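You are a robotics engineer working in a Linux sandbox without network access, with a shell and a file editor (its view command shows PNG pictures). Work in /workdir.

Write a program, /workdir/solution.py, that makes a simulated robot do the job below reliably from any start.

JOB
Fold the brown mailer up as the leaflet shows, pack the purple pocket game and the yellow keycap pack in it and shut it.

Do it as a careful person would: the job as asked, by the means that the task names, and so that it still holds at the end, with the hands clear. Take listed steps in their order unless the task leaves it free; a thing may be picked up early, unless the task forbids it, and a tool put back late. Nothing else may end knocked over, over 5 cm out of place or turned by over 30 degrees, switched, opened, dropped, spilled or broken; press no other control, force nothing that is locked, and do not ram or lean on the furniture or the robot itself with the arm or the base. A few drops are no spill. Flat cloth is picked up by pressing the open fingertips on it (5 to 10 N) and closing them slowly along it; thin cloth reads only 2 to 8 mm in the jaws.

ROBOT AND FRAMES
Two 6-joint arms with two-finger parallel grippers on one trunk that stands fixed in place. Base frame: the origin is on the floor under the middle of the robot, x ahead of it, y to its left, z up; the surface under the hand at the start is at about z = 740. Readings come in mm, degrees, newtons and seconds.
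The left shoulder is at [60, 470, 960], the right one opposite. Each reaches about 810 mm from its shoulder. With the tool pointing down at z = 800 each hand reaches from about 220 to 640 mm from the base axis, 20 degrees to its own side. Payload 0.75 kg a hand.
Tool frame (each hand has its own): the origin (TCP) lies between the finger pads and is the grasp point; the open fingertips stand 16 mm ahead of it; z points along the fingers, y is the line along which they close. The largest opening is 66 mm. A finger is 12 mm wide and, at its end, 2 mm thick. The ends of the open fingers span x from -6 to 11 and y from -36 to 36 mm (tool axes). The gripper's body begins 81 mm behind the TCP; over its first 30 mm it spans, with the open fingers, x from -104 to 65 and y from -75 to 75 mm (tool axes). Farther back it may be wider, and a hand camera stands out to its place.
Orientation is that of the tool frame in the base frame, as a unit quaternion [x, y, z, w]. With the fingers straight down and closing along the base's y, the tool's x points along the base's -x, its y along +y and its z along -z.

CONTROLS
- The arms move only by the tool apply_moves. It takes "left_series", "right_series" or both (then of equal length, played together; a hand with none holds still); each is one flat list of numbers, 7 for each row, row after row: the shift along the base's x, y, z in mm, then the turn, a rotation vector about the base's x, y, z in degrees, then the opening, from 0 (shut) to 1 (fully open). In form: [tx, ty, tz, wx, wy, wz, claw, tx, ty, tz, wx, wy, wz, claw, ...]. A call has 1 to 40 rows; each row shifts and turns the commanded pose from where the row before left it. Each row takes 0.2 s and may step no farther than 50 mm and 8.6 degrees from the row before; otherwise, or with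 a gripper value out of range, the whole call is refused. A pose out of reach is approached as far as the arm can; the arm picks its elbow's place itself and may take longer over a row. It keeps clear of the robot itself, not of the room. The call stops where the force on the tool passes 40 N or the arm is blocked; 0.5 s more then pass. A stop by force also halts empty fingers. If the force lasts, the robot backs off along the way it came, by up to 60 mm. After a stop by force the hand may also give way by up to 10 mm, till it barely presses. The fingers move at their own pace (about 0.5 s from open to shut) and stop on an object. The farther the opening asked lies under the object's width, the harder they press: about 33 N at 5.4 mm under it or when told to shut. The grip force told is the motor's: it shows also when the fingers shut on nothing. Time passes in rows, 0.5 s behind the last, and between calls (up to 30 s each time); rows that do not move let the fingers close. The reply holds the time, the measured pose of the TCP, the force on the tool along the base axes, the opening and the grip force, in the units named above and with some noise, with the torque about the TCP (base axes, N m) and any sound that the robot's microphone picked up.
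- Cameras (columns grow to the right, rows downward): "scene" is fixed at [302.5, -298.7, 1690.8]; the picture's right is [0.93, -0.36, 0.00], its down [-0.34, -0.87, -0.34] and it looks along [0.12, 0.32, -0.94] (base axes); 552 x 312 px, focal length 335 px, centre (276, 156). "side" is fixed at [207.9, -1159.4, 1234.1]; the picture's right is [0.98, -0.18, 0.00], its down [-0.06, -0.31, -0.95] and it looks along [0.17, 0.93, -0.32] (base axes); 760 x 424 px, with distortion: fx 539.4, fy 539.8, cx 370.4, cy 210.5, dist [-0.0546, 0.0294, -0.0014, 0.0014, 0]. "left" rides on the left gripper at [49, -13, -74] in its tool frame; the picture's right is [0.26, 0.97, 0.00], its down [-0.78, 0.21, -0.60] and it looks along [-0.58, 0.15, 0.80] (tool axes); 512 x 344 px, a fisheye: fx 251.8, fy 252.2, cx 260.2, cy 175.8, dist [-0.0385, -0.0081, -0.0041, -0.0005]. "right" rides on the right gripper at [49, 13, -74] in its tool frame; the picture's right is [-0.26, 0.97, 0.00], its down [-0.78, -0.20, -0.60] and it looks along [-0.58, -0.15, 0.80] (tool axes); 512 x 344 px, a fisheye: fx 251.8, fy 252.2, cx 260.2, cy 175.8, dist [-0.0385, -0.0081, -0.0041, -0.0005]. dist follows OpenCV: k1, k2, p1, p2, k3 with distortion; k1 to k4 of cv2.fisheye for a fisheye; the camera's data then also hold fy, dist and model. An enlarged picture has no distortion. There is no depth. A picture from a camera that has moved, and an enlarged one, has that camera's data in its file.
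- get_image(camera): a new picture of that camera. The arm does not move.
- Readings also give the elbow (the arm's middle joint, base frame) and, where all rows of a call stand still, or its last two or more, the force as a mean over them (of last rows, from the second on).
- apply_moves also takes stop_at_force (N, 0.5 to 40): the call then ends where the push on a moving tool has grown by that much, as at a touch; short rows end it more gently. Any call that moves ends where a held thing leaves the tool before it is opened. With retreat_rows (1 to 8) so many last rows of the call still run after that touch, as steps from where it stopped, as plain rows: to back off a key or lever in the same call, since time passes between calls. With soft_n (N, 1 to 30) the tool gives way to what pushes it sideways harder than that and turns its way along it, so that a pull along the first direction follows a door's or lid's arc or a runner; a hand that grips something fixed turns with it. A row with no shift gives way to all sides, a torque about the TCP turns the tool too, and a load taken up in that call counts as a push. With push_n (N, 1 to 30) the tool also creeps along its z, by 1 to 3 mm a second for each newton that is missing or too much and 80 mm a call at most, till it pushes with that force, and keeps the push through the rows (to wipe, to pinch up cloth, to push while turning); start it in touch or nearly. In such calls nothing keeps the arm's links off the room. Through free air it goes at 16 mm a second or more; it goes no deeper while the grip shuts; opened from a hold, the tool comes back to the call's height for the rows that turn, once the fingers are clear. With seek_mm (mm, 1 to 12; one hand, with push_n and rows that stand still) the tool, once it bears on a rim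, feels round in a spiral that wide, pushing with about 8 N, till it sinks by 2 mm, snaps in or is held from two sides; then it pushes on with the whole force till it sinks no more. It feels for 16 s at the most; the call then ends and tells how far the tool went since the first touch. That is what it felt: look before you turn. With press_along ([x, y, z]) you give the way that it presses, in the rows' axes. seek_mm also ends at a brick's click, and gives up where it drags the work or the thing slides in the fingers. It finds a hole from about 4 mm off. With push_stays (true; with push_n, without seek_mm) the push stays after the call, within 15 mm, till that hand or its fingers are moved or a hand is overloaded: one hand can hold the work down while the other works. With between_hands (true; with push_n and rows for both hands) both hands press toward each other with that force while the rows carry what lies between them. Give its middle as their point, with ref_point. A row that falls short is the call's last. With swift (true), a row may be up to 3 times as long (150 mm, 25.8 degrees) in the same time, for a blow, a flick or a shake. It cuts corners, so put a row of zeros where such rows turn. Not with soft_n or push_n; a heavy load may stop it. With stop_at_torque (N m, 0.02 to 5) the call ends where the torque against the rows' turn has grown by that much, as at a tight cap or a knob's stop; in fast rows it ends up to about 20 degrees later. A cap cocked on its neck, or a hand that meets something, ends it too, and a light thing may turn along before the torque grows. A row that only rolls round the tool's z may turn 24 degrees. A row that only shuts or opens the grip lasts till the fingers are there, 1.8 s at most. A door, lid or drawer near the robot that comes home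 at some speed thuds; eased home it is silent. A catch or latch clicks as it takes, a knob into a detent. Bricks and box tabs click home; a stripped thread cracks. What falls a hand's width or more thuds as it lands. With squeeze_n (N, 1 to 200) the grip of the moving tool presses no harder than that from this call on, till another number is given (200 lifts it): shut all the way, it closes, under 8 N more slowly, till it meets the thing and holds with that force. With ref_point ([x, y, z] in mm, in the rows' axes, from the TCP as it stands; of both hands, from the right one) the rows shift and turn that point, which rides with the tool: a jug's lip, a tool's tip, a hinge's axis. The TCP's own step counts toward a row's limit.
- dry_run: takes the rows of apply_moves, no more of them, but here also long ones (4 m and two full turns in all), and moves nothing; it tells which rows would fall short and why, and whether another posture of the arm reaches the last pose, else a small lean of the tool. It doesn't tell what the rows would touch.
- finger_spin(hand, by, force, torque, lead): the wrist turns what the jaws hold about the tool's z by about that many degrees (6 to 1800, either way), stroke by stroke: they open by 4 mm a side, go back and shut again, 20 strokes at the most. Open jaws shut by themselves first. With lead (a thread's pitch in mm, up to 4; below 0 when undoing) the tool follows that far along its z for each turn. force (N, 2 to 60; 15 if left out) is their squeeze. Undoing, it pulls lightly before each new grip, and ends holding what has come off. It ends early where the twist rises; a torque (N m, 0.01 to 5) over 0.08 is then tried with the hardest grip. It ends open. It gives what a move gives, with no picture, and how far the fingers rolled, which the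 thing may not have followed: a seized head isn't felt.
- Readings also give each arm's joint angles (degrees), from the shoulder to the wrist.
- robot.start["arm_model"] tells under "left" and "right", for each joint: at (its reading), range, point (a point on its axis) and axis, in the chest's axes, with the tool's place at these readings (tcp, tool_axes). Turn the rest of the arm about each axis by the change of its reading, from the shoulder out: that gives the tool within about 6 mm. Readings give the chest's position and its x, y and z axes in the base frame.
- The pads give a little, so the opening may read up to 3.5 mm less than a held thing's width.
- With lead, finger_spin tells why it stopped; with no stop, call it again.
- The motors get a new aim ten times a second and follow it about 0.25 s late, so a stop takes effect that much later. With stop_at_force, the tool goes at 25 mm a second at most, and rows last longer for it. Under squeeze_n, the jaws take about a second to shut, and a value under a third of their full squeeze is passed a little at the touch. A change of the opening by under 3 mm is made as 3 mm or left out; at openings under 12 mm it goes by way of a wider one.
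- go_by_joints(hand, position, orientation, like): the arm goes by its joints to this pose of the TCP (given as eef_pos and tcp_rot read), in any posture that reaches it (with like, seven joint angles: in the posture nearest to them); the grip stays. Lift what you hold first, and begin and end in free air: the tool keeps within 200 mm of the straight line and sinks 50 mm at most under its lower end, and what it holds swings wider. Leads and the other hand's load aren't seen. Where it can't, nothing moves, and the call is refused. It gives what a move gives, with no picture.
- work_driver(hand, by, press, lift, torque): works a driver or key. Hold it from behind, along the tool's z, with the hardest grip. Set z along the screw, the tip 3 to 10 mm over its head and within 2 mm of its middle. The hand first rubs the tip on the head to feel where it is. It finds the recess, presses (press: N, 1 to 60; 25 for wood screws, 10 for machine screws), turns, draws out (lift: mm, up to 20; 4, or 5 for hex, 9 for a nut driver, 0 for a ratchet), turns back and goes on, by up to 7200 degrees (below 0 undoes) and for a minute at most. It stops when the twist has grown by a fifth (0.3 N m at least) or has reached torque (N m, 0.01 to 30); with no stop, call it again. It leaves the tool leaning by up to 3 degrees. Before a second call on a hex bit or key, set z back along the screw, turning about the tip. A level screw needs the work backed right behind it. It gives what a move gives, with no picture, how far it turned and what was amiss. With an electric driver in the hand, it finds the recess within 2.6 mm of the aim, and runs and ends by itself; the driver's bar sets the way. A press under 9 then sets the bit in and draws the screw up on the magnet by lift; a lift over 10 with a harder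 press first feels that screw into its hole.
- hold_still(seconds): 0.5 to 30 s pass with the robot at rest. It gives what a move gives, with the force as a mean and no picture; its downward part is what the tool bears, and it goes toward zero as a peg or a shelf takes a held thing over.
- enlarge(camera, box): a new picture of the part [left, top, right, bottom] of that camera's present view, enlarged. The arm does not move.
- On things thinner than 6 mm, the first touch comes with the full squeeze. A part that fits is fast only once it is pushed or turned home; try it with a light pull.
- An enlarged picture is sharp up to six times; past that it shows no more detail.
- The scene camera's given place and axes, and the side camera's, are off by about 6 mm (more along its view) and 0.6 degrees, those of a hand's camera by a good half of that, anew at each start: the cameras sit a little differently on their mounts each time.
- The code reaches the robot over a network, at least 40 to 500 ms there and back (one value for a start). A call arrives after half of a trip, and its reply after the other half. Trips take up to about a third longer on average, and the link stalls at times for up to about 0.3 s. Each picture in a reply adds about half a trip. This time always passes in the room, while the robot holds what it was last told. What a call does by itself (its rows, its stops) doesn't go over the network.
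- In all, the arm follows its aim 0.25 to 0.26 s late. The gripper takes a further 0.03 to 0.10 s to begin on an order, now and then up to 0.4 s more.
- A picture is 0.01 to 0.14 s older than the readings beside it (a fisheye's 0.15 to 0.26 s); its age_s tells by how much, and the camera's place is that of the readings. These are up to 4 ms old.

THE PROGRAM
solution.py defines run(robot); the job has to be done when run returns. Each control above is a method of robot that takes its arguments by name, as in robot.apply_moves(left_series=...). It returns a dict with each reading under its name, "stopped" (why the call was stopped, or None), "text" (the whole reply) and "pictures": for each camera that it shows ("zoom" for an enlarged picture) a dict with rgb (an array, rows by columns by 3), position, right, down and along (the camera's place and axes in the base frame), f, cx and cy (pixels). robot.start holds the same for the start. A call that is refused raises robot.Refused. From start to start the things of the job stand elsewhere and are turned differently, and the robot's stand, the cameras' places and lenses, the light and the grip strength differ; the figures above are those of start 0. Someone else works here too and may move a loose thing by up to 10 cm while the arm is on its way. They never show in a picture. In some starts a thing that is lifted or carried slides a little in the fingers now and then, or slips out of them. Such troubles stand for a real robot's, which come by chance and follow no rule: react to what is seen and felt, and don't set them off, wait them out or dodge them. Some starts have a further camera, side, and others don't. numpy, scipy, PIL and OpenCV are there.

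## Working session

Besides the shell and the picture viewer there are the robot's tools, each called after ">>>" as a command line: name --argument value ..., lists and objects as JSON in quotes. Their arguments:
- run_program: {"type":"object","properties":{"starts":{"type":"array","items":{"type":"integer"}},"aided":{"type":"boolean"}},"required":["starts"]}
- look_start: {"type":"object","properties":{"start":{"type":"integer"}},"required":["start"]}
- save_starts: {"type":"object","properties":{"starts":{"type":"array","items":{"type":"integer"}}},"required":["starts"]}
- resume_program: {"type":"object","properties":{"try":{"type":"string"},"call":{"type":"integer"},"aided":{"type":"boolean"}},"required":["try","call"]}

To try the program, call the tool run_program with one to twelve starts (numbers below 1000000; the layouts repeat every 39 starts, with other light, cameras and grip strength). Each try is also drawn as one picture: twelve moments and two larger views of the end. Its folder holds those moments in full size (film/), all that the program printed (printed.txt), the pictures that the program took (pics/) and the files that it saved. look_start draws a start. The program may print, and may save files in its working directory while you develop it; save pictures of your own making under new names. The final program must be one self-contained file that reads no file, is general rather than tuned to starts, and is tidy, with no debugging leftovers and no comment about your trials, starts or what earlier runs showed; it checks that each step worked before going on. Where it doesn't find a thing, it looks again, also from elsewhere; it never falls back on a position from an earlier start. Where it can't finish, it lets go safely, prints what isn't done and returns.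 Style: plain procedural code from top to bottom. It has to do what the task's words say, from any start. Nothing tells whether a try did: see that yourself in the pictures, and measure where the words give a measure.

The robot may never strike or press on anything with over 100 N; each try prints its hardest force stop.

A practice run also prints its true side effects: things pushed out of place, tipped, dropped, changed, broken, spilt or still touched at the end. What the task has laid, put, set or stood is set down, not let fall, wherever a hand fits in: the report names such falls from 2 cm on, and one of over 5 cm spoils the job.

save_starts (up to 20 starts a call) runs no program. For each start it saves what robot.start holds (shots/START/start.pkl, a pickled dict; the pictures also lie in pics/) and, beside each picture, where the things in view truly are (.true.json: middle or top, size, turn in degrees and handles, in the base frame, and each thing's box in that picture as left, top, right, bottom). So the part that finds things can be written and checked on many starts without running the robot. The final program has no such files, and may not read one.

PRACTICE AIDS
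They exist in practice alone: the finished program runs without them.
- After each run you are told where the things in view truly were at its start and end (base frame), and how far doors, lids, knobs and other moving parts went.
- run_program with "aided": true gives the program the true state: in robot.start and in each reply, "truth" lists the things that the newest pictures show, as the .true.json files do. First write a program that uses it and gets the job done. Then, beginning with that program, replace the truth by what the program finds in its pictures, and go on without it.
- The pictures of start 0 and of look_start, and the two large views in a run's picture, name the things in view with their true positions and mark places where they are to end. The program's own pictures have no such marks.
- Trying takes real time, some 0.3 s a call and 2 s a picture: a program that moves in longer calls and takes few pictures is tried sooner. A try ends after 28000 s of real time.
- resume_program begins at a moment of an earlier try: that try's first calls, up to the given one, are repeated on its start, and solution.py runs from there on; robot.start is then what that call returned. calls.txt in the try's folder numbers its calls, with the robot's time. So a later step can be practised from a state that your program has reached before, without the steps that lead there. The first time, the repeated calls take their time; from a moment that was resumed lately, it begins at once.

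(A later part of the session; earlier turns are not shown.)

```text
truly, at the start (base frame, mm): brown mailer middle [360.0, 53.0, 741.0], turned -70.0 degrees; purple pocket game middle [424.0, 329.0, 748.0], turned -39.0 degrees; brown mailer inside top [364.0, 54.0, 743.0], turned -70.0 degrees; yellow keycap pack middle [443.0, -219.0, 748.0], turned 144.0 degrees; brown mailer left back ear middle [400.0, 176.0, 741.0], turned to 0.0 degrees (shut 90.0, open 0.0); brown mailer left inner wall middle [301.0, 218.0, 741.0], turned to 0.0 degrees (shut 90.0, open 0.0); brown mailer left lid wing middle [480.0, 194.0, 741.0], turned to 0.0 degrees (shut 90.0, open 0.0); brown mailer left wall top middle [311.0, 188.0, 741.0], turned to 0.0 degrees (shut 90.0, open 0.0); brown mailer left outer wall middle [322.0, 158.0, 741.0], turned to -0.0 degrees (shut 90.0, open 0.0); brown mailer right front ear middle [320.0, -71.0, 741.0], turned to -0.0 degrees (shut 90.0, open 0.0); brown mailer front wall middle [284.0, 25.0, 741.0], turned to -0.0 degrees (shut 90.0, open 0.0); brown mailer back wall middle [436.0, 80.0, 741.0], turned to -0.0 degrees (shut 90.0, open 0.0); brown mailer lid middle [511.0, 107.0, 741.0], turned to -0.0 degrees (shut 90.0, open 0.0); brown mailer left front ear middle [250.0, 123.0, 741.0], turned to -0.0 degrees (shut 90.0, open 0.0); brown mailer right outer wall middle [398.0, -53.0, 741.0], turned to -0.0 degrees (shut 90.0, open 0.0); brown mailer right wall top middle [409.0, -83.0, 741.0], turned to 0.0 degrees (shut 90.0, open 0.0)
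truly, at the end (base frame, mm): brown mailer middle [401.0, -2.0, 741.0], turned -84.0 degrees; purple pocket game middle [403.0, -1.0, 751.0], turned 96.0 degrees; brown mailer inside top [405.0, -1.0, 743.0], turned -84.0 degrees; yellow keycap pack middle [405.0, -4.0, 768.0], turned 96.0 degrees; brown mailer left wall top middle [393.0, 78.0, 798.0], turned to 93.8 degrees (shut 90.0, open 0.0); brown mailer right wall top middle [409.0, -81.0, 798.0], turned to 94.0 degrees (shut 90.0, open 0.0); brown mailer left outer wall middle [392.0, 82.0, 770.0], turned to 89.5 degrees (shut 90.0, open 0.0); brown mailer left front ear middle [363.0, 75.0, 769.0], turned to 89.4 degrees (shut 90.0, open 0.0); brown mailer right front ear middle [379.0, -84.0, 769.0], turned to 89.5 degrees (shut 90.0, open 0.0); brown mailer left inner wall middle [393.0, 74.0, 770.0], turned to 85.4 degrees (shut 90.0, open 0.0); brown mailer left lid wing middle [395.0, 69.0, 776.0], turned to 93.5 degrees (shut 90.0, open 0.0); brown mailer right outer wall middle [409.0, -85.0, 770.0], turned to 89.5 degrees (shut 90.0, open 0.0); brown mailer left back ear middle [422.0, 81.0, 768.0], turned to 89.5 degrees (shut 90.0, open 0.0); brown mailer right inner wall middle [409.0, -78.0, 770.0], turned to 85.3 degrees (shut 90.0, open 0.0); brown mailer right lid wing middle [409.0, -72.0, 775.0], turned to 92.6 degrees (shut 90.0, open 0.0); brown mailer right back ear middle [438.0, -78.0, 768.0], turned to 89.5 degrees (shut 90.0, open 0.0)
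truly, parts that move: brown mailer left back ear turns from 90 (shut) to 0 (open) degrees: 0 at the start, -38.1 to 161.2 on the way, 89.5 at the end; brown mailer left inner wall turns from 90 (shut) to 0 (open) degrees: 0 at the start, 0 to 109.2 on the way, 85.4 at the end; brown mailer left lid wing turns from 90 (shut) to 0 (open) degrees: 0 at the start, -6.1 to 160.3 on the way, 93.5 at the end; brown mailer left wall top turns from 90 (shut) to 0 (open) degrees: 0 at the start, -0.4 to 98.7 on the way, 93.8 at the end; brown mailer left outer wall turns from 90 (shut) to 0 (open) degrees: -0 at the start, -0.2 to 90.5 on the way, 89.5 at the end; brown mailer right front ear turns from 90 (shut) to 0 (open) degrees: -0 at the start, -27.8 to 162.3 on the way, 89.5 at the end; brown mailer front wall turns from 90 (shut) to 0 (open) degrees: -0 at the start, -0 to 148.7 on the way, 89.3 at the end; brown mailer back wall turns from 90 (shut) to 0 (open) degrees: -0 at the start, -0.1 to 151.4 on the way, 91.2 at the end

start 500004: the program ran to its end; ended at 1273 s after 452 calls; force stops 0; side effects: none; picture: runs/099_start500004/film.png
truly, at the start (base frame, mm): brown mailer middle [296.0, -11.0, 741.0], turned -55.0 degrees; purple pocket game middle [323.0, 333.0, 748.0], turned 6.0 degrees; brown mailer inside top [299.0, -9.0, 743.0], turned -55.0 degrees; yellow keycap pack middle [263.0, -246.0, 748.0], turned 148.0 degrees; brown mailer right outer wall middle [359.0, -103.0, 741.0], turned to -0.0 degrees (shut 90.0, open 0.0); brown mailer right wall top middle [377.0, -130.0, 741.0], turned to 0.0 degrees (shut 90.0, open 0.0); brown mailer right front ear middle [289.0, -141.0, 741.0], turned to -0.0 degrees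 (shut 90.0, open 0.0); brown mailer right inner wall middle [395.0, -155.0, 741.0], turned to 0.0 degrees (shut 90.0, open 0.0); brown mailer right back ear middle [420.0, -51.0, 741.0], turned to 0.0 degrees (shut 90.0, open 0.0); brown mailer front wall middle [229.0, -57.0, 741.0], turned to 0.0 degrees (shut 90.0, open 0.0); brown mailer back wall middle [363.0, 35.0, 741.0], turned to -0.0 degrees (shut 90.0, open 0.0); brown mailer right lid wing middle [481.0, 4.0, 741.0], turned to 0.0 degrees (shut 90.0, open 0.0); brown mailer left outer wall middle [232.0, 81.0, 741.0], turned to -0.0 degrees (shut 90.0, open 0.0); brown mailer left back ear middle [303.0, 119.0, 741.0], turned to 0.0 degrees (shut 90.0, open 0.0); brown mailer left wall top middle [214.0, 107.0, 741.0], turned to 0.0 degrees (shut 90.0, open 0.0); brown mailer left inner wall middle [197.0, 133.0, 741.0], turned to 0.0 degrees (shut 90.0, open 0.0)
truly, at the end (base frame, mm): brown mailer middle [355.0, -8.0, 741.0], turned -92.0 degrees; purple pocket game middle [361.0, -6.0, 751.0], turned 89.0 degrees; brown mailer inside top [359.0, -8.0, 743.0], turned -92.0 degrees; yellow keycap pack middle [360.0, -8.0, 768.0], turned 88.0 degrees; brown mailer right wall top middle [353.0, -88.0, 798.0], turned to 94.7 degrees (shut 90.0, open 0.0); brown mailer left wall top middle [358.0, 72.0, 798.0], turned to 94.1 degrees (shut 90.0, open 0.0); brown mailer right outer wall middle [353.0, -92.0, 770.0], turned to 89.5 degrees (shut 90.0, open 0.0); brown mailer right front ear middle [323.0, -87.0, 769.0], turned to 89.5 degrees (shut 90.0, open 0.0); brown mailer right inner wall middle [353.0, -85.0, 770.0], turned to 84.5 degrees (shut 90.0, open 0.0); brown mailer right lid wing middle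 [354.0, -80.0, 775.0], turned to 90.9 degrees (shut 90.0, open 0.0); brown mailer right back ear middle [382.0, -89.0, 768.0], turned to 89.5 degrees (shut 90.0, open 0.0); brown mailer left outer wall middle [358.0, 75.0, 770.0], turned to 89.5 degrees (shut 90.0, open 0.0); brown mailer left front ear middle [328.0, 73.0, 769.0], turned to 89.4 degrees (shut 90.0, open 0.0); brown mailer left inner wall middle [358.0, 68.0, 770.0], turned to 85.2 degrees (shut 90.0, open 0.0); brown mailer left lid wing middle [358.0, 63.0, 775.0], turned to 92.8 degrees (shut 90.0, open 0.0); brown mailer left back ear middle [387.0, 71.0, 768.0], turned to 89.5 degrees (shut 90.0, open 0.0)
truly, parts that move: brown mailer right outer wall turns from 90 (shut) to 0 (open) degrees: -0 at the start, -0.3 to 90.6 on the way, 89.5 at the end; brown mailer right wall top turns from 90 (shut) to 0 (open) degrees: 0 at the start, -0.6 to 98.1 on the way, 94.7 at the end; brown mailer right front ear turns from 90 (shut) to 0 (open) degrees: -0 at the start, -28.6 to 157.6 on the way, 89.5 at the end; brown mailer right inner wall turns from 90 (shut) to 0 (open) degrees: 0 at the start, 0 to 108.4 on the way, 84.5 at the end; brown mailer right back ear turns from 90 (shut) to 0 (open) degrees: 0 at the start, -40.5 to 160.3 on the way, 89.5 at the end; brown mailer front wall turns from 90 (shut) to 0 (open) degrees: 0 at the start, 0 to 148.9 on the way, 89.3 at the end; brown mailer back wall turns from 90 (shut) to 0 (open) degrees: -0 at the start, -0.1 to 152 on the way, 91.1 at the end; brown mailer right lid wing turns from 90 (shut) to 0 (open) degrees: 0 at the start, 0 to 155.4 on the way, 90.9 at the end

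start 618034: the program ran to its end; ended at 157 s after 63 calls; force stops 0; side effects: none; picture: runs/099_start618034/film.png
truly, at the start (base frame, mm): brown mailer middle [292.0, -172.0, 741.0], turned -72.0 degrees; purple pocket game middle [256.0, 206.0, 748.0], turned -117.0 degrees; brown mailer inside top [296.0, -171.0, 743.0], turned -72.0 degrees; yellow keycap pack middle [287.0, -443.0, 748.0], turned 126.0 degrees; brown mailer left wall top middle [247.0, -35.0, 741.0], turned to 0.0 degrees (shut 90.0, open 0.0); brown mailer left inner wall middle [237.0, -6.0, 741.0], turned to 0.0 degrees (shut 90.0, open 0.0); brown mailer left back ear middle [335.0, -49.0, 741.0], turned to 0.0 degrees (shut 90.0, open 0.0); brown mailer left outer wall middle [257.0, -66.0, 741.0], turned to -0.0 degrees (shut 90.0, open 0.0); brown mailer left lid wing middle [416.0, -33.0, 741.0], turned to 0.0 degrees (shut 90.0, open 0.0); brown mailer left front ear middle [184.0, -100.0, 741.0], turned to -0.0 degrees (shut 90.0, open 0.0); brown mailer back wall middle [369.0, -146.0, 741.0], turned to -0.0 degrees (shut 90.0, open 0.0); brown mailer lid middle [445.0, -121.0, 741.0], turned to -0.0 degrees (shut 90.0, open 0.0); brown mailer front wall middle [216.0, -197.0, 741.0], turned to 0.0 degrees (shut 90.0, open 0.0); brown mailer tuck flap middle [516.0, -97.0, 741.0], turned to -0.0 degrees (shut 90.0, open 0.0); brown mailer right back ear middle [400.0, -244.0, 741.0], turned to 0.0 degrees (shut 90.0, open 0.0); brown mailer right outer wall middle [328.0, -278.0, 741.0], turned to -0.0 degrees (shut 90.0, open 0.0)
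truly, at the end (base frame, mm): brown mailer middle [292.0, -172.0, 741.0], turned -72.0 degrees; purple pocket game middle [256.0, 206.0, 748.0], turned -117.0 degrees; brown mailer inside top [296.0, -171.0, 743.0], turned -72.0 degrees; yellow keycap pack middle [287.0, -443.0, 748.0], turned 126.0 degrees; brown mailer right outer wall middle [328.0, -278.0, 741.0], turned to -0.0 degrees (shut 90.0, open 0.0); brown mailer right wall top middle [338.0, -308.0, 741.0], turned to 0.0 degrees (shut 90.0, open 0.0); brown mailer right back ear middle [400.0, -244.0, 741.0], turned to 0.0 degrees (shut 90.0, open 0.0); brown mailer right inner wall middle [348.0, -338.0, 741.0], turned to 0.0 degrees (shut 90.0, open 0.0); brown mailer right front ear middle [249.0, -295.0, 741.0], turned to -0.0 degrees (shut 90.0, open 0.0); brown mailer back wall middle [369.0, -146.0, 741.0], turned to -0.0 degrees (shut 90.0, open 0.0); brown mailer front wall middle [216.0, -197.0, 741.0], turned to 0.0 degrees (shut 90.0, open 0.0); brown mailer right lid wing middle [474.0, -209.0, 741.0], turned to 0.0 degrees (shut 90.0, open 0.0); brown mailer lid middle [445.0, -121.0, 741.0], turned to -0.0 degrees (shut 90.0, open 0.0); brown mailer left outer wall middle [257.0, -66.0, 741.0], turned to -0.0 degrees (shut 90.0, open 0.0); brown mailer left back ear middle [335.0, -49.0, 741.0], turned to 0.0 degrees (shut 90.0, open 0.0); brown mailer left front ear middle [184.0, -100.0, 741.0], turned to -0.0 degrees (shut 90.0, open 0.0)
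truly, parts that move: brown mailer left wall top turns from 90 (shut) to 0 (open) degrees: 0 at the start, 0 to 0 on the way, 0 at the end; brown mailer left inner wall turns from 90 (shut) to 0 (open) degrees: 0 at the start, 0 to 0 on the way, 0 at the end; brown mailer left back ear turns from 90 (shut) to 0 (open) degrees: 0 at the start, 0 to 0 on the way, 0 at the end; brown mailer left outer wall turns from 90 (shut) to 0 (open) degrees: -0 at the start, -0 to -0 on the way, -0 at the end; brown mailer left lid wing turns from 90 (shut) to 0 (open) degrees: 0 at the start, 0 to 0 on the way, 0 at the end; brown mailer left front ear turns from 90 (shut) to 0 (open) degrees: -0 at the start, -0 to -0 on the way, -0 at the end; brown mailer back wall turns from 90 (shut) to 0 (open) degrees: -0 at the start, -0 to -0 on the way, -0 at the end; brown mailer lid turns from 90 (shut) to 0 (open) degrees: -0 at the start, -0 to -0 on the way, -0 at the end
Stopped: the flat mailer was not found
Not done: making room, laying the mailer out, raising the back wall, setting both walls upright, folding the ears, folding the sides, packing, folding the flap and the wings, shutting the lid

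start 707107: the program ran to its end; ended at 1035 s after 423 calls; force stops 0; side effects: none; picture: runs/099_start707107/film.png
truly, at the start (base frame, mm): brown mailer middle [336.0, 2.0, 741.0], turned -75.0 degrees; purple pocket game middle [440.0, 264.0, 748.0], turned 11.0 degrees; brown mailer inside top [340.0, 3.0, 743.0], turned -75.0 degrees; yellow keycap pack middle [402.0, -321.0, 748.0], turned -139.0 degrees; brown mailer right inner wall middle [382.0, -167.0, 741.0], turned to 0.0 degrees (shut 90.0, open 0.0); brown mailer left back ear middle [386.0, 122.0, 741.0], turned to 0.0 degrees (shut 90.0, open 0.0); brown mailer right wall top middle [373.0, -137.0, 741.0], turned to 0.0 degrees (shut 90.0, open 0.0); brown mailer right outer wall middle [365.0, -106.0, 741.0], turned to -0.0 degrees (shut 90.0, open 0.0); brown mailer left wall top middle [298.0, 141.0, 741.0], turned to 0.0 degrees (shut 90.0, open 0.0); brown mailer left lid wing middle [467.0, 134.0, 741.0], turned to 0.0 degrees (shut 90.0, open 0.0); brown mailer left inner wall middle [290.0, 171.0, 741.0], turned to 0.0 degrees (shut 90.0, open 0.0); brown mailer left outer wall middle [307.0, 110.0, 741.0], turned to -0.0 degrees (shut 90.0, open 0.0); brown mailer right front ear middle [286.0, -118.0, 741.0], turned to -0.0 degrees (shut 90.0, open 0.0); brown mailer right back ear middle [440.0, -76.0, 741.0], turned to 0.0 degrees (shut 90.0, open 0.0); brown mailer back wall middle [414.0, 23.0, 741.0], turned to -0.0 degrees (shut 90.0, open 0.0); brown mailer lid middle [491.0, 44.0, 741.0], turned to -0.0 degrees (shut 90.0, open 0.0)
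truly, at the end (base frame, mm): brown mailer middle [400.0, 8.0, 741.0], turned -84.0 degrees; purple pocket game middle [403.0, 8.0, 751.0], turned 97.0 degrees; brown mailer inside top [404.0, 9.0, 743.0], turned -84.0 degrees; yellow keycap pack middle [405.0, 8.0, 768.0], turned 96.0 degrees; brown mailer left wall top middle [391.0, 88.0, 798.0], turned to 94.2 degrees (shut 90.0, open 0.0); brown mailer left outer wall middle [391.0, 91.0, 770.0], turned to 89.5 degrees (shut 90.0, open 0.0); brown mailer left front ear middle [361.0, 85.0, 769.0], turned to 89.4 degrees (shut 90.0, open 0.0); brown mailer left inner wall middle [391.0, 84.0, 770.0], turned to 85.1 degrees (shut 90.0, open 0.0); brown mailer left lid wing middle [393.0, 80.0, 775.0], turned to 89.9 degrees (shut 90.0, open 0.0); brown mailer right wall top middle [409.0, -71.0, 798.0], turned to 93.4 degrees (shut 90.0, open 0.0); brown mailer left back ear middle [420.0, 91.0, 768.0], turned to 89.5 degrees (shut 90.0, open 0.0); brown mailer right front ear middle [379.0, -75.0, 769.0], turned to 89.4 degrees (shut 90.0, open 0.0); brown mailer right outer wall middle [409.0, -75.0, 770.0], turned to 89.5 degrees (shut 90.0, open 0.0); brown mailer right inner wall middle [409.0, -68.0, 770.0], turned to 85.9 degrees (shut 90.0, open 0.0); brown mailer right lid wing middle [409.0, -63.0, 775.0], turned to 90.8 degrees (shut 90.0, open 0.0); brown mailer right back ear middle [438.0, -68.0, 768.0], turned to 89.5 degrees (shut 90.0, open 0.0)
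truly, parts that move: brown mailer right inner wall turns from 90 (shut) to 0 (open) degrees: 0 at the start, 0 to 107.3 on the way, 85.9 at the end; brown mailer left back ear turns from 90 (shut) to 0 (open) degrees: 0 at the start, -35.3 to 159.4 on the way, 89.5 at the end; brown mailer right wall top turns from 90 (shut) to 0 (open) degrees: 0 at the start, -0.3 to 98.4 on the way, 93.4 at the end; brown mailer right outer wall turns from 90 (shut) to 0 (open) degrees: -0 at the start, -0.5 to 90.5 on the way, 89.5 at the end; brown mailer left wall top turns from 90 (shut) to 0 (open) degrees: 0 at the start, 0 to 99 on the way, 94.2 at the end; brown mailer left lid wing turns from 90 (shut) to 0 (open) degrees: 0 at the start, -6.4 to 154.5 on the way, 89.9 at the end; brown mailer left inner wall turns from 90 (shut) to 0 (open) degrees: 0 at the start, 0 to 109 on the way, 85.1 at the end; brown mailer left outer wall turns from 90 (shut) to 0 (open) degrees: -0 at the start, -0.2 to 90.5 on the way, 89.5 at the end

start 866028: the program ran to its end; ended at 1130 s after 416 calls; force stops 0; side effects: none; picture: runs/099_start866028/film.png
truly, at the start (base frame, mm): brown mailer middle [382.0, -56.0, 741.0], turned -120.0 degrees; purple pocket game middle [415.0, 323.0, 748.0], turned 82.0 degrees; brown mailer inside top [385.0, -58.0, 743.0], turned -120.0 degrees; yellow keycap pack middle [405.0, -312.0, 748.0], turned 121.0 degrees; brown mailer left front ear middle [365.0, 73.0, 741.0], turned to -0.0 degrees (shut 90.0, open 0.0); brown mailer left outer wall middle [438.0, 41.0, 741.0], turned to -0.0 degrees (shut 90.0, open 0.0); brown mailer left wall top middle [454.0, 69.0, 741.0], turned to 0.0 degrees (shut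 90.0, open 0.0); brown mailer front wall middle [312.0, -15.0, 741.0], turned to 0.0 degrees (shut 90.0, open 0.0); brown mailer left inner wall middle [470.0, 96.0, 741.0], turned to 0.0 degrees (shut 90.0, open 0.0); brown mailer right back ear middle [399.0, -185.0, 741.0], turned to 0.0 degrees (shut 90.0, open 0.0); brown mailer right wall top middle [309.0, -180.0, 741.0], turned to 0.0 degrees (shut 90.0, open 0.0); brown mailer right outer wall middle [325.0, -152.0, 741.0], turned to -0.0 degrees (shut 90.0, open 0.0); brown mailer right inner wall middle [294.0, -207.0, 741.0], turned to 0.0 degrees (shut 90.0, open 0.0); brown mailer right lid wing middle [474.0, -217.0, 741.0], turned to 0.0 degrees (shut 90.0, open 0.0); brown mailer back wall middle [452.0, -96.0, 741.0], turned to -0.0 degrees (shut 90.0, open 0.0); brown mailer right front ear middle [261.0, -105.0, 741.0], turned to -0.0 degrees (shut 90.0, open 0.0)
truly, at the end (base frame, mm): brown mailer middle [391.0, -4.0, 741.0], turned -92.0 degrees; purple pocket game middle [395.0, -4.0, 751.0], turned 87.0 degrees; brown mailer inside top [395.0, -4.0, 743.0], turned -92.0 degrees; yellow keycap pack middle [396.0, -6.0, 768.0], turned 88.0 degrees; brown mailer right wall top middle [388.0, -84.0, 798.0], turned to 94.7 degrees (shut 90.0, open 0.0); brown mailer left wall top middle [393.0, 77.0, 798.0], turned to 94.1 degrees (shut 90.0, open 0.0); brown mailer right front ear middle [358.0, -83.0, 769.0], turned to 89.5 degrees (shut 90.0, open 0.0); brown mailer right outer wall middle [388.0, -87.0, 770.0], turned to 89.5 degrees (shut 90.0, open 0.0); brown mailer left front ear middle [363.0, 77.0, 769.0], turned to 89.4 degrees (shut 90.0, open 0.0); brown mailer right inner wall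 middle [388.0, -80.0, 770.0], turned to 84.6 degrees (shut 90.0, open 0.0); brown mailer left outer wall middle [393.0, 80.0, 770.0], turned to 89.5 degrees (shut 90.0, open 0.0); brown mailer right lid wing middle [390.0, -75.0, 775.0], turned to 92.1 degrees (shut 90.0, open 0.0); brown mailer right back ear middle [417.0, -85.0, 768.0], turned to 89.5 degrees (shut 90.0, open 0.0); brown mailer left inner wall middle [393.0, 73.0, 770.0], turned to 85.2 degrees (shut 90.0, open 0.0); brown mailer left lid wing middle [393.0, 67.0, 775.0], turned to 92.5 degrees (shut 90.0, open 0.0); brown mailer left back ear middle [422.0, 76.0, 768.0], turned to 89.5 degrees (shut 90.0, open 0.0)
truly, parts that move: brown mailer left front ear turns from 90 (shut) to 0 (open) degrees: -0 at the start, -29.6 to 161.4 on the way, 89.4 at the end; brown mailer left outer wall turns from 90 (shut) to 0 (open) degrees: -0 at the start, -0.3 to 90.5 on the way, 89.5 at the end; brown mailer left wall top turns from 90 (shut) to 0 (open) degrees: 0 at the start, -0.4 to 98.7 on the way, 94.1 at the end; brown mailer front wall turns from 90 (shut) to 0 (open) degrees: 0 at the start, 0 to 149.2 on the way, 89.3 at the end; brown mailer left inner wall turns from 90 (shut) to 0 (open) degrees: 0 at the start, 0 to 108.7 on the way, 85.2 at the end; brown mailer right back ear turns from 90 (shut) to 0 (open) degrees: 0 at the start, -41.2 to 158.9 on the way, 89.5 at the end; brown mailer right wall top turns from 90 (shut) to 0 (open) degrees: 0 at the start, -0.5 to 99 on the way, 94.7 at the end; brown mailer right outer wall turns from 90 (shut) to 0 (open) degrees: -0 at the start, -0.1 to 90.5 on the way, 89.5 at the end
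```

View /workdir/runs/099_start618034/film.png

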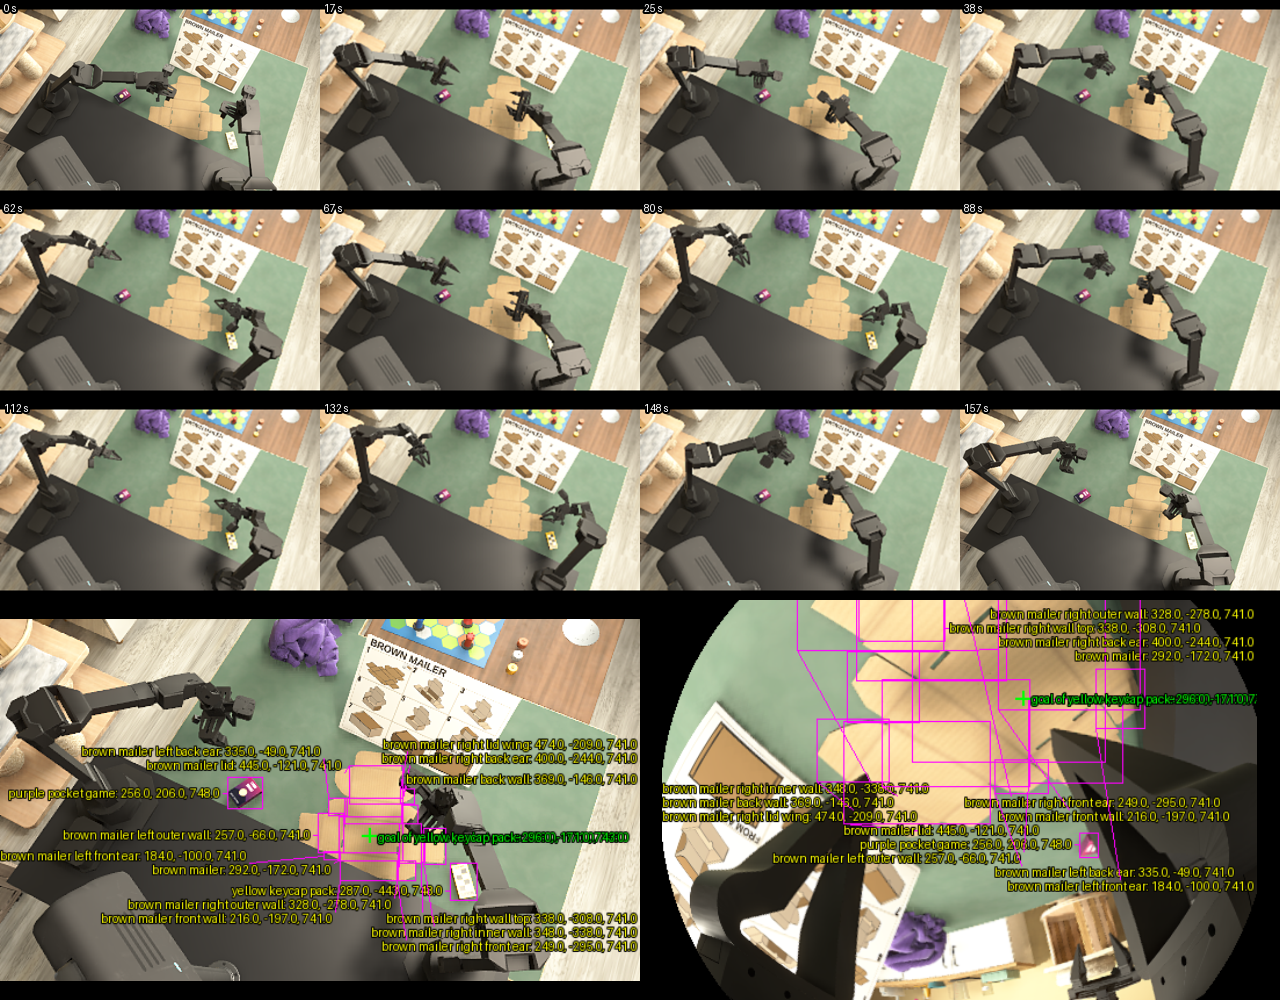

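View /workdir/runs/099_start500004/film.png

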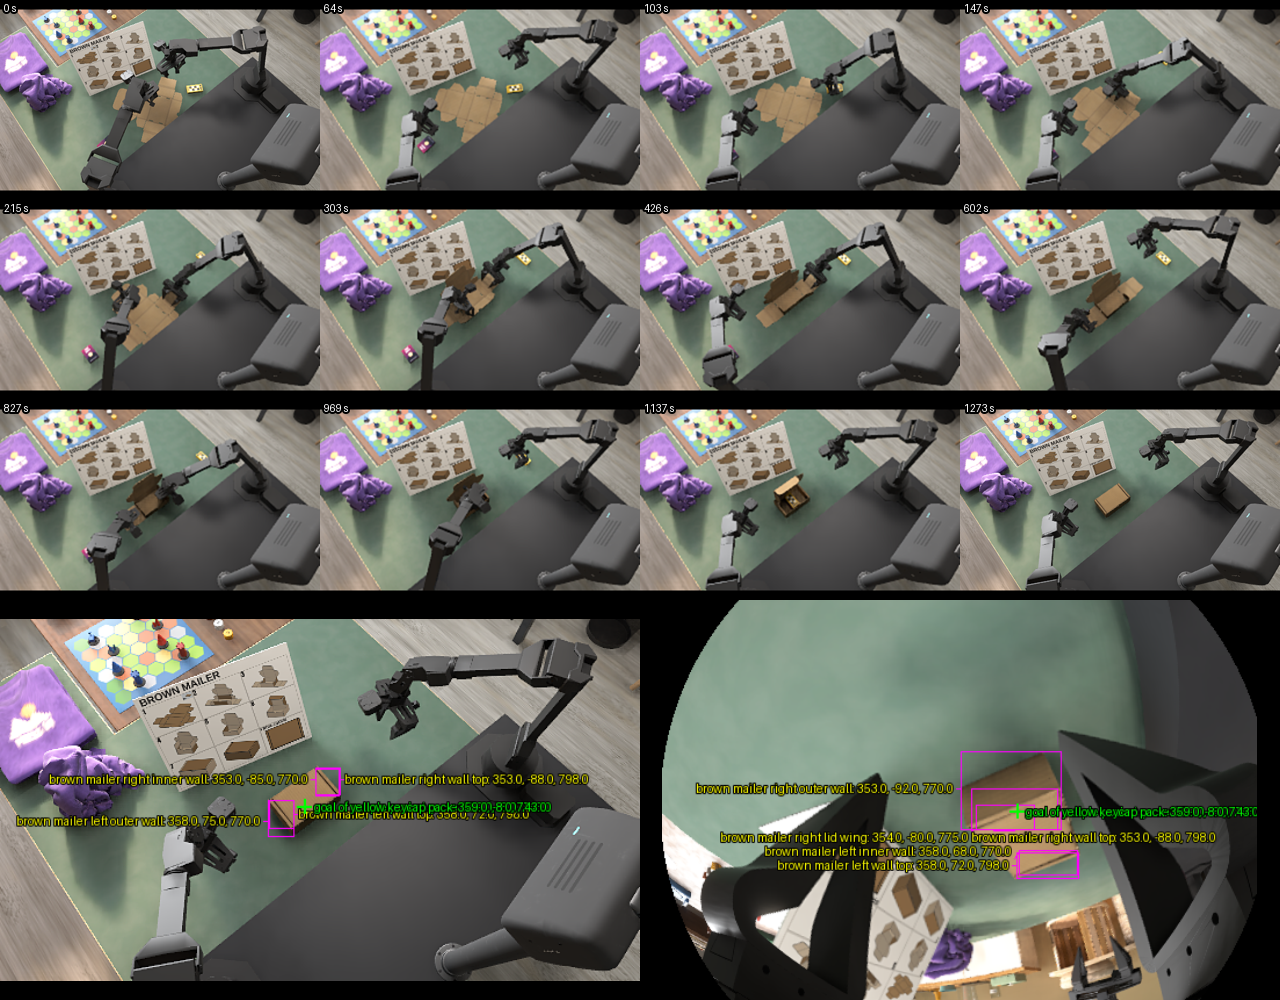

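```bash
cd /workdir; ls runs/099_start618034 runs/099_start618034/pics | head -100; cut -c1-160 runs/099_start618034/calls.txt; for d in runs/099_*; do echo $d; cat $d/printed.txt; done; cat dev/p4_*.py
```

```text
runs/099_start618034:
calls.txt
film
film.png
pics
printed.txt
solution.py

runs/099_start618034/pics:
000_left.json
000_left.png
000_right.json
000_right.png
000_scene.json
000_scene.png
000_side.json
000_side.png
002_left.json
002_left.png
003_right.json
003_right.png
006_left.json
006_left.png
007_right.json
007_right.png
009_left.json
009_left.png
011_right.json
011_right.png
014_left.json
014_left.png
015_right.json
015_right.png
017_left.json
017_left.png
019_right.json
019_right.png
020_zoom.json
020_zoom.png
021_zoom.json
021_zoom.png
024_left.json
024_left.png
025_right.json
025_right.png
028_left.json
028_left.png
029_right.json
029_right.png
032_left.json
032_left.png
033_right.json
033_right.png
035_left.json
035_left.png
036_right.json
036_right.png
040_left.json
040_left.png
041_right.json
041_right.png
044_left.json
044_left.png
045_right.json
045_right.png
046_zoom.json
046_zoom.png
047_zoom.json
047_zoom.png
050_left.json
050_left.png
051_right.json
051_right.png
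054_left.json
054_left.png
055_right.json
055_right.png
058_left.json
058_left.png
059_right.json
059_right.png
061_left.json
061_left.png
062_right.json
062_right.png
065_left.json
065_left.png
066_right.json
066_right.png
068_left.json
068_left.png
069_right.json
069_right.png
070_zoom.json
070_zoom.png
072_zoom.json
072_zoom.png
074_left.json
074_left.png
075_right.json
1 3.8 s apply_moves
2 3.9 s get_image
3 4.1 s get_image
4 12.3 s apply_moves
5 12.4 s get_image
6 12.7 s get_image
7 17.1 s apply_moves
8 17.3 s get_image
9 17.5 s get_image
10 25.5 s apply_moves
11 25.6 s get_image
12 25.8 s get_image
13 30.5 s apply_moves
14 30.6 s get_image
15 30.8 s get_image
16 32.1 s enlarge
17 32.4 s enlarge
18 37.8 s apply_moves
19 38.0 s get_image
20 38.2 s get_image
21 53.4 s apply_moves
22 53.6 s get_image
23 53.8 s get_image
24 62.1 s apply_moves
25 62.2 s get_image
26 62.4 s get_image
27 66.8 s apply_moves
28 67.0 s get_image
29 67.2 s get_image
30 75.4 s apply_moves
31 75.6 s get_image
32 75.8 s get_image
33 80.5 s apply_moves
34 80.6 s get_image
35 80.8 s get_image
36 82.2 s enlarge
37 82.4 s enlarge
38 87.9 s apply_moves
39 88.0 s get_image
40 88.2 s get_image
41 103.8 s apply_moves
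42 103.9 s get_image
43 104.1 s get_image
44 112.5 s apply_moves
45 112.6 s get_image
46 112.8 s get_image
47 117.3 s apply_moves
48 117.4 s get_image
49 117.6 s get_image
50 125.7 s apply_moves
51 125.8 s get_image
52 126.0 s get_image
53 130.7 s apply_moves
54 130.8 s get_image
55 131.0 s get_image
56 132.4 s enlarge
57 132.6 s enlarge
58 138.0 s apply_moves
59 138.1 s get_image
60 138.3 s get_image
61 148.3 s apply_moves
62 151.3 s apply_moves
63 157.1 s apply_moves
runs/099_start150042
runs/099_start262015
runs/099_start333355
runs/099_start409136
runs/099_start41028
runs/099_start500004
runs/099_start618034
Stopped: the flat mailer was not found
Not done: making room, laying the mailer out, raising the back wall, setting both walls upright, folding the ears, folding the sides, packing, folding the flap and the wings, shutting the lid
runs/099_start707107
runs/099_start77225
runs/099_start866028


# ---------------------------------------------------------------- calibration
# A sight is a camera's pose as measured from the flat blank. Many sights give the joints' offsets,
# the cameras' errors on their mounts and the blank's place.

SIGHT_POSES = [(270, 140, 880, 20, -25, -15), (410, 290, 860, 55, -10, 165), (340, 140, 900, 50, -15, 60),
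               (320, 220, 850, -5, -10, -75), (350, 330, 860, 60, 25, -45), (400, 140, 860, 0, 0, 170)]
ARM_DOUBT = np.array([1.2, 0.7, 0.7, 2.5, 2.5, 3.5, 6, 6, 0.7, 0.25, 0.25, 0.01])
LYING = np.array([30, 30, 0.3, 0.1, 0.1, 10])       # how a thing on the table may lie off its expected pose
IN_JAWS = np.array([6, 1, 3, 1, 5, 1.0])            # and a pack between the fingers


def mount_doubt(name):
    return np.array([3, 3, 7, 0.35, 0.35, 0.35] if name in HANDS else [7, 7, 15, 0.6, 0.6, 0.6])


def camera_doubt(name):
    """How far a calibrated camera may still be off in one picture."""
    return np.repeat([0.8, 0.12] if name in HANDS else [0.4, 0.03], 3)


def true_camera(state, name, picture, angles):
    camera = camera_frame(picture) @ twist(state["mount"][name])
    if name not in HANDS:
        return camera
    return forward(state["arm"][name], angles)[0] @ inverse(forward(state["chain"][name], angles)[0]) @ camera


def take_view(state, name, around=None):
    """A new picture; that of a fixed camera is enlarged around the given point."""
    robot, picture = state["robot"], None
    if name not in HANDS and around is not None:
        lens = state["lenses"][name]
        local = carry(inverse(camera_frame(lens)), around)
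        size = np.array(lens["rgb"].shape[1::-1])
        half = np.minimum(290 * lens["f"] / np.linalg.norm(local), size / 2 - 1)
        middle = np.clip(pixels(lens, local), half, size - half)
        box = [int(edge) for edge in (*(middle - half), *(middle + half))]
        picture = robot.enlarge(camera=name, box=box)["pictures"]["zoom"]
    picture = picture or robot.get_image(camera=name)["pictures"][name]
    angles = read_joints(state, name) if name in HANDS else None
    view = make_view(picture, true_camera(state, name, picture, angles))
    return {**view, "name": name, "angles": angles, "doubt": camera_doubt(name)}


def fixed_cameras(state):
    return [name for name in state["lenses"] if name not in HANDS]


def take_views(state, hands):
    middle = carry(on_table(state["place"]), (60, 0, 30))
    return [take_view(state, name, middle) for name in fixed_cameras(state) + list(hands)]


def measure_sight(view, place, rough):
    """The camera's pose in the blank's frame, with the weights of its six numbers; None if the blank isn't seen."""
    reaches, doubt = (6, 4, 3, 2, 2), 6 * camera_doubt("left")
    if rough:
        place = search_mailer({}, [view], place, (72, 72), place[2] + np.arange(-12, 13, 3))
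        reaches, doubt = (24, 16, 10) + reaches, np.repeat([15, 4], 3)
    fitted = fit_outline(MAILER, [{**view, "doubt": doubt}], on_table(place), {}, np.full(6, 0.01), {}, reaches)
    if fitted["hits"] < 70:
        return None
    spread = (fitted["spread"][6:, 6:] + np.diag(camera_doubt(view["name"]) ** 2) / 2) / 3
    return {"name": view["name"], "picture": view["picture"], "angles": view["angles"],
            "camera": inverse(fitted["pose"]) @ fitted["cameras"][0],
            "weights": np.linalg.inv(np.linalg.cholesky(spread))}


def adjust(state, groups):
    """Fits offsets, mounts and one place of the blank for each group of sights; returns the sights that agree."""
    names = list(state["mount"])
    prior = np.concatenate([ARM_DOUBT] * 2 + [mount_doubt(name) for name in names])

    def misses(x):
        state["errors"] = dict(zip(HANDS, x[:24].reshape(2, 12)))
        state["arm"] = {hand: corrected(state["chain"][hand], state["errors"][hand]) for hand in HANDS}
        state["mount"] = dict(zip(names, x[24:len(prior)].reshape(-1, 6)))
        found = []
        for (_, sights), place in zip(groups, x[len(prior):].reshape(-1, 3)):
            for sight in sights:
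                camera = true_camera(state, sight["name"], sight["picture"], sight["angles"])
                error = inverse(on_table(place) @ sight["camera"]) @ camera
                found.append(sight["weights"] @ np.r_[error[:3, 3], turn_vector(error[:3, :3])])
        return np.array(found).reshape(-1, 6)

    x = np.concatenate([*state["errors"].values(), *state["mount"].values(), *(place for place, _ in groups)])
    for tolerance in (50, 12, 6):
        trust = 1 / np.hypot(1, np.linalg.norm(misses(x), axis=1, keepdims=True) / tolerance) ** 2
        x = least_squares(lambda y: np.r_[(misses(y) * trust).ravel(), y[:len(prior)] / prior], x, max_nfev=4).x
    sizes = np.linalg.norm(misses(x), axis=1)
    state["place"] = x[-3:]
    state["sizes"] = sizes  # DEV
    return [sight for sight, size in zip(sum((sights for _, sights in groups), []), sizes) if size < 10]


def learn_from(state, views, rough):
    """Adds the views' sights of the flat blank to the calibration; tells whether enough of them agree."""
    for searching in [True] * rough + [False]:
        sights = [measure_sight(view, state["place"], searching) for view in views]
        groups = state["sights"] + [(state["place"], [sight for sight in sights if sight])]
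        if not groups[-1][1]:
            return False
        agreed = adjust(state, groups)
        for view in views:
            view["camera"] = true_camera(state, view["name"], view["picture"], view["angles"])
    if any(sum(sight["name"] == hand for sight in agreed) < len(SIGHT_POSES) - 1 for hand in HANDS):
        return False
    state["sights"] = groups[:-1] + [(state["place"], groups[-1][1])]
    return True


def calibrate(state):
    """Finds the blank and shows it to all cameras, to those of the hands from several sides; returns the views."""
    for _ in range(3):
        views = []
        for k, (x, y, z, *angles) in enumerate(SIGHT_POSES):
            move(state, **{hand: [row(frame((x, SIDE[hand] * y, z), lean(hand, *angles)), WIDEST)] for hand in HANDS})
            views += [take_view(state, hand) for hand in HANDS]
            if k == 4:
                state["place"] = search_mailer({}, views, np.array([320, 0]), (160, 260), range(-60, 61, 4))
                views += take_views(state, ())
        if learn_from(state, views, True):
            return views
    raise Stuck("the flat mailer was not found")


# ---------------------------------------------------------------- looking

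def fit_mailer(views, place, folds, choices):
    """The mailer's best fit to the views among the choices of folds."""
    def score(where, choice):
        return agreement(views, on_table(where), {**folds, **choice})

    def merit(fit, base):
        """How well the creases in question agree with the views when all else is as in the base fit."""
        creases = {name: fit["folds"].get(name, 0) for choice in choices for name in choice}
        seen = [{**view, "camera": camera} for view, camera in zip(views, base["cameras"])]
        return agreement(seen, base["pose"], {**base["folds"], **creases}) + 100 * (fit is fits[0])

    for _ in range(2):
        choice = max(choices, key=lambda some: score(place, some))
        found = search_mailer({**folds, **choice}, views, place, (120, 120), place[2] + np.arange(-32, 33, 4))
        if score(found, choice) <= score(place, choice):
            break
        place = found
    fits = []
    for choice in choices:
        loose = {name: 8.0 if name in choice else 3.0 for name in {**folds, **choice}}
        fitted = fit_outline(MAILER, views, on_table(place), {**folds, **choice}, LYING, loose, (10, 6, 4, 3, 2, 2))
        fits.append({**fitted, "choice": choice})
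    fit_mailer.fits = fits  # DEV
    best = max(fits, key=lambda fit: merit(fit, fit))
    return max(fits, key=lambda fit: merit(fit, best))


def stand_by(state, *hands, x=335):
    """Takes hands out to their sides, where their cameras see the mailer."""
    poses = {hand: frame((x, SIDE[hand] * 260, TABLE + 170), lean(hand, 15, 0, -75)) for hand in hands}
    move(state, **{hand: [row(pose, WIDEST)] for hand, pose in poses.items()})


def look(state, hands, choices=({},)):
    """Updates the mailer's place and folds; choices are the folds that a move may have left, the likeliest first."""
    free = [hand for hand in hands if width(state, hand) > WIDEST - 3]
    for elsewhere in (None, 400, 290):
        if elsewhere and free:
            stand_by(state, *free, x=elsewhere)
        fitted = fit_mailer(take_views(state, hands), state["place"], state["folds"], choices)
        state["fitted"] = fitted  # DEV
        if fitted["hits"] > 130:
            state["place"] = place_of(fitted["pose"])
            state["folds"].update({name: fitted["folds"][name] for name in fitted["choice"]})
            return
    raise Stuck("the mailer was lost from sight")


def hidden(view, things):
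    """Mask of the given (shape, place, folds) in the view, with a margin."""
    masks = [silhouette(view, view["camera"], shape, placed(shape, on_table(place), folds))
             for shape, place, folds in things]
    return cv2.dilate(np.max(masks, axis=0), np.ones((5, 5))) > 0


def known_things(state, but=None):
    packs = [(PACKS[name], place, {}) for name, place in state["packs"].items() if name != but]
    return [(MAILER, state["place"], state["folds"])] + packs


def find_pack(state, name, views, near=None):
    """Updates a pack's place from the views, searching the whole work area or only near a place."""
    shape = PACKS[name]
    if shape["colour"] == "yellow":
        views = [{**view, "yellow": np.where(hidden(view, known_things(state, name)), np.float32(-0.4), view["yellow"])}
                 for view in views]
    centre, slack = (np.array([400, 0]), (220, 520)) if near is None else (near, (140, 140))
    score, place = search_pack(shape, views, centre, slack)
    fitted = fit_outline(shape, views, on_table(place), {}, LYING, {}, (12, 8, 5, 3, 2, 2))
    state["dev"] = score, fitted["hits"], np.sqrt(np.diag(fitted["spread"])[[0, 1, 5]])  # DEV
    if score < 0.48 or fitted["hits"] < 30:
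        return False
    state["packs"][name] = place_of(fitted["pose"])
    return True


def held_pack(state, hand, name, grip):
    """The hand's pose in the frame of the pack that it holds, which may have slid from the given grip."""
    view = take_view(state, hand)
    view["yellow"][hidden(view, known_things(state)[:1])] = 0
    pose = hand_pose(state, hand)
    fitted = fit_outline(PACKS[name], [view], pose @ inverse(grip), {}, IN_JAWS, {}, (24, 16, 10, 6, 4, 3, 2))
    state["dev"] = fitted, view  # DEV
    return inverse(fitted["pose"]) @ pose if fitted["hits"] > 20 else grip


def survey(state, views):
    """Finds the packs, the table's near edge and the spots where the table is not free."""
    for name in PACKS:
        if not find_pack(state, name, views):
            raise Stuck("the " + name + " was not found")
    clear = 0
    for view in views:
        if view["name"] in HANDS:
            shade = np.clip(np.maximum(view["yellow"], view["purple"]), -1, 1)
            shade[hidden(view, known_things(state))] = -1
            clear = clear - top_view(view, shade.astype(np.float32), (450, 0), (300, 520), TABLE)
    blocked = cv2.morphologyEx((clear < 0.3).astype(np.uint8), cv2.MORPH_OPEN, np.ones((3, 3)))
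    state["edge"] = 150 + CELL * np.argmax(blocked.mean(axis=1) < 0.3)
    spots = np.argwhere(blocked) * CELL + (150, -520)
    state["blocked"] = spots[spots[:, 0] > state["edge"] + 20]


def work_place(state, hands, behind, ahead):
    """The nearest place for the mailer that leaves the hands so much room toward the robot and away from it."""
    x, y = state["blocked"].T
    near = (x > 440) & np.any([np.abs(SIDE[hand] * y - 90) < 140 for hand in hands], axis=0)
    low, high = max(STAND_FRONT + behind, state["edge"] + 125), min(x[near].min(initial=999) - ahead, 410)
    return np.array([np.clip(state["place"][0], low, high) if low < high else (low + high) / 2, 0, 0])


def room_ahead(state, y, yaw):
    """The farthest x at which the flat blank keeps clear of what stands behind it."""
    rim = carry(on_table((0, y, yaw)), np.vstack([panel["rim"][::2] for panel in PANELS.values()]))
    far = state["blocked"][state["blocked"][:, 0] > 440]
    gaps = np.where(np.abs(far[:, 1:] - rim[:, 1]) < 12, far[:, :1] - rim[:, 0], 999)
    return gaps.min(initial=999) - 14
```

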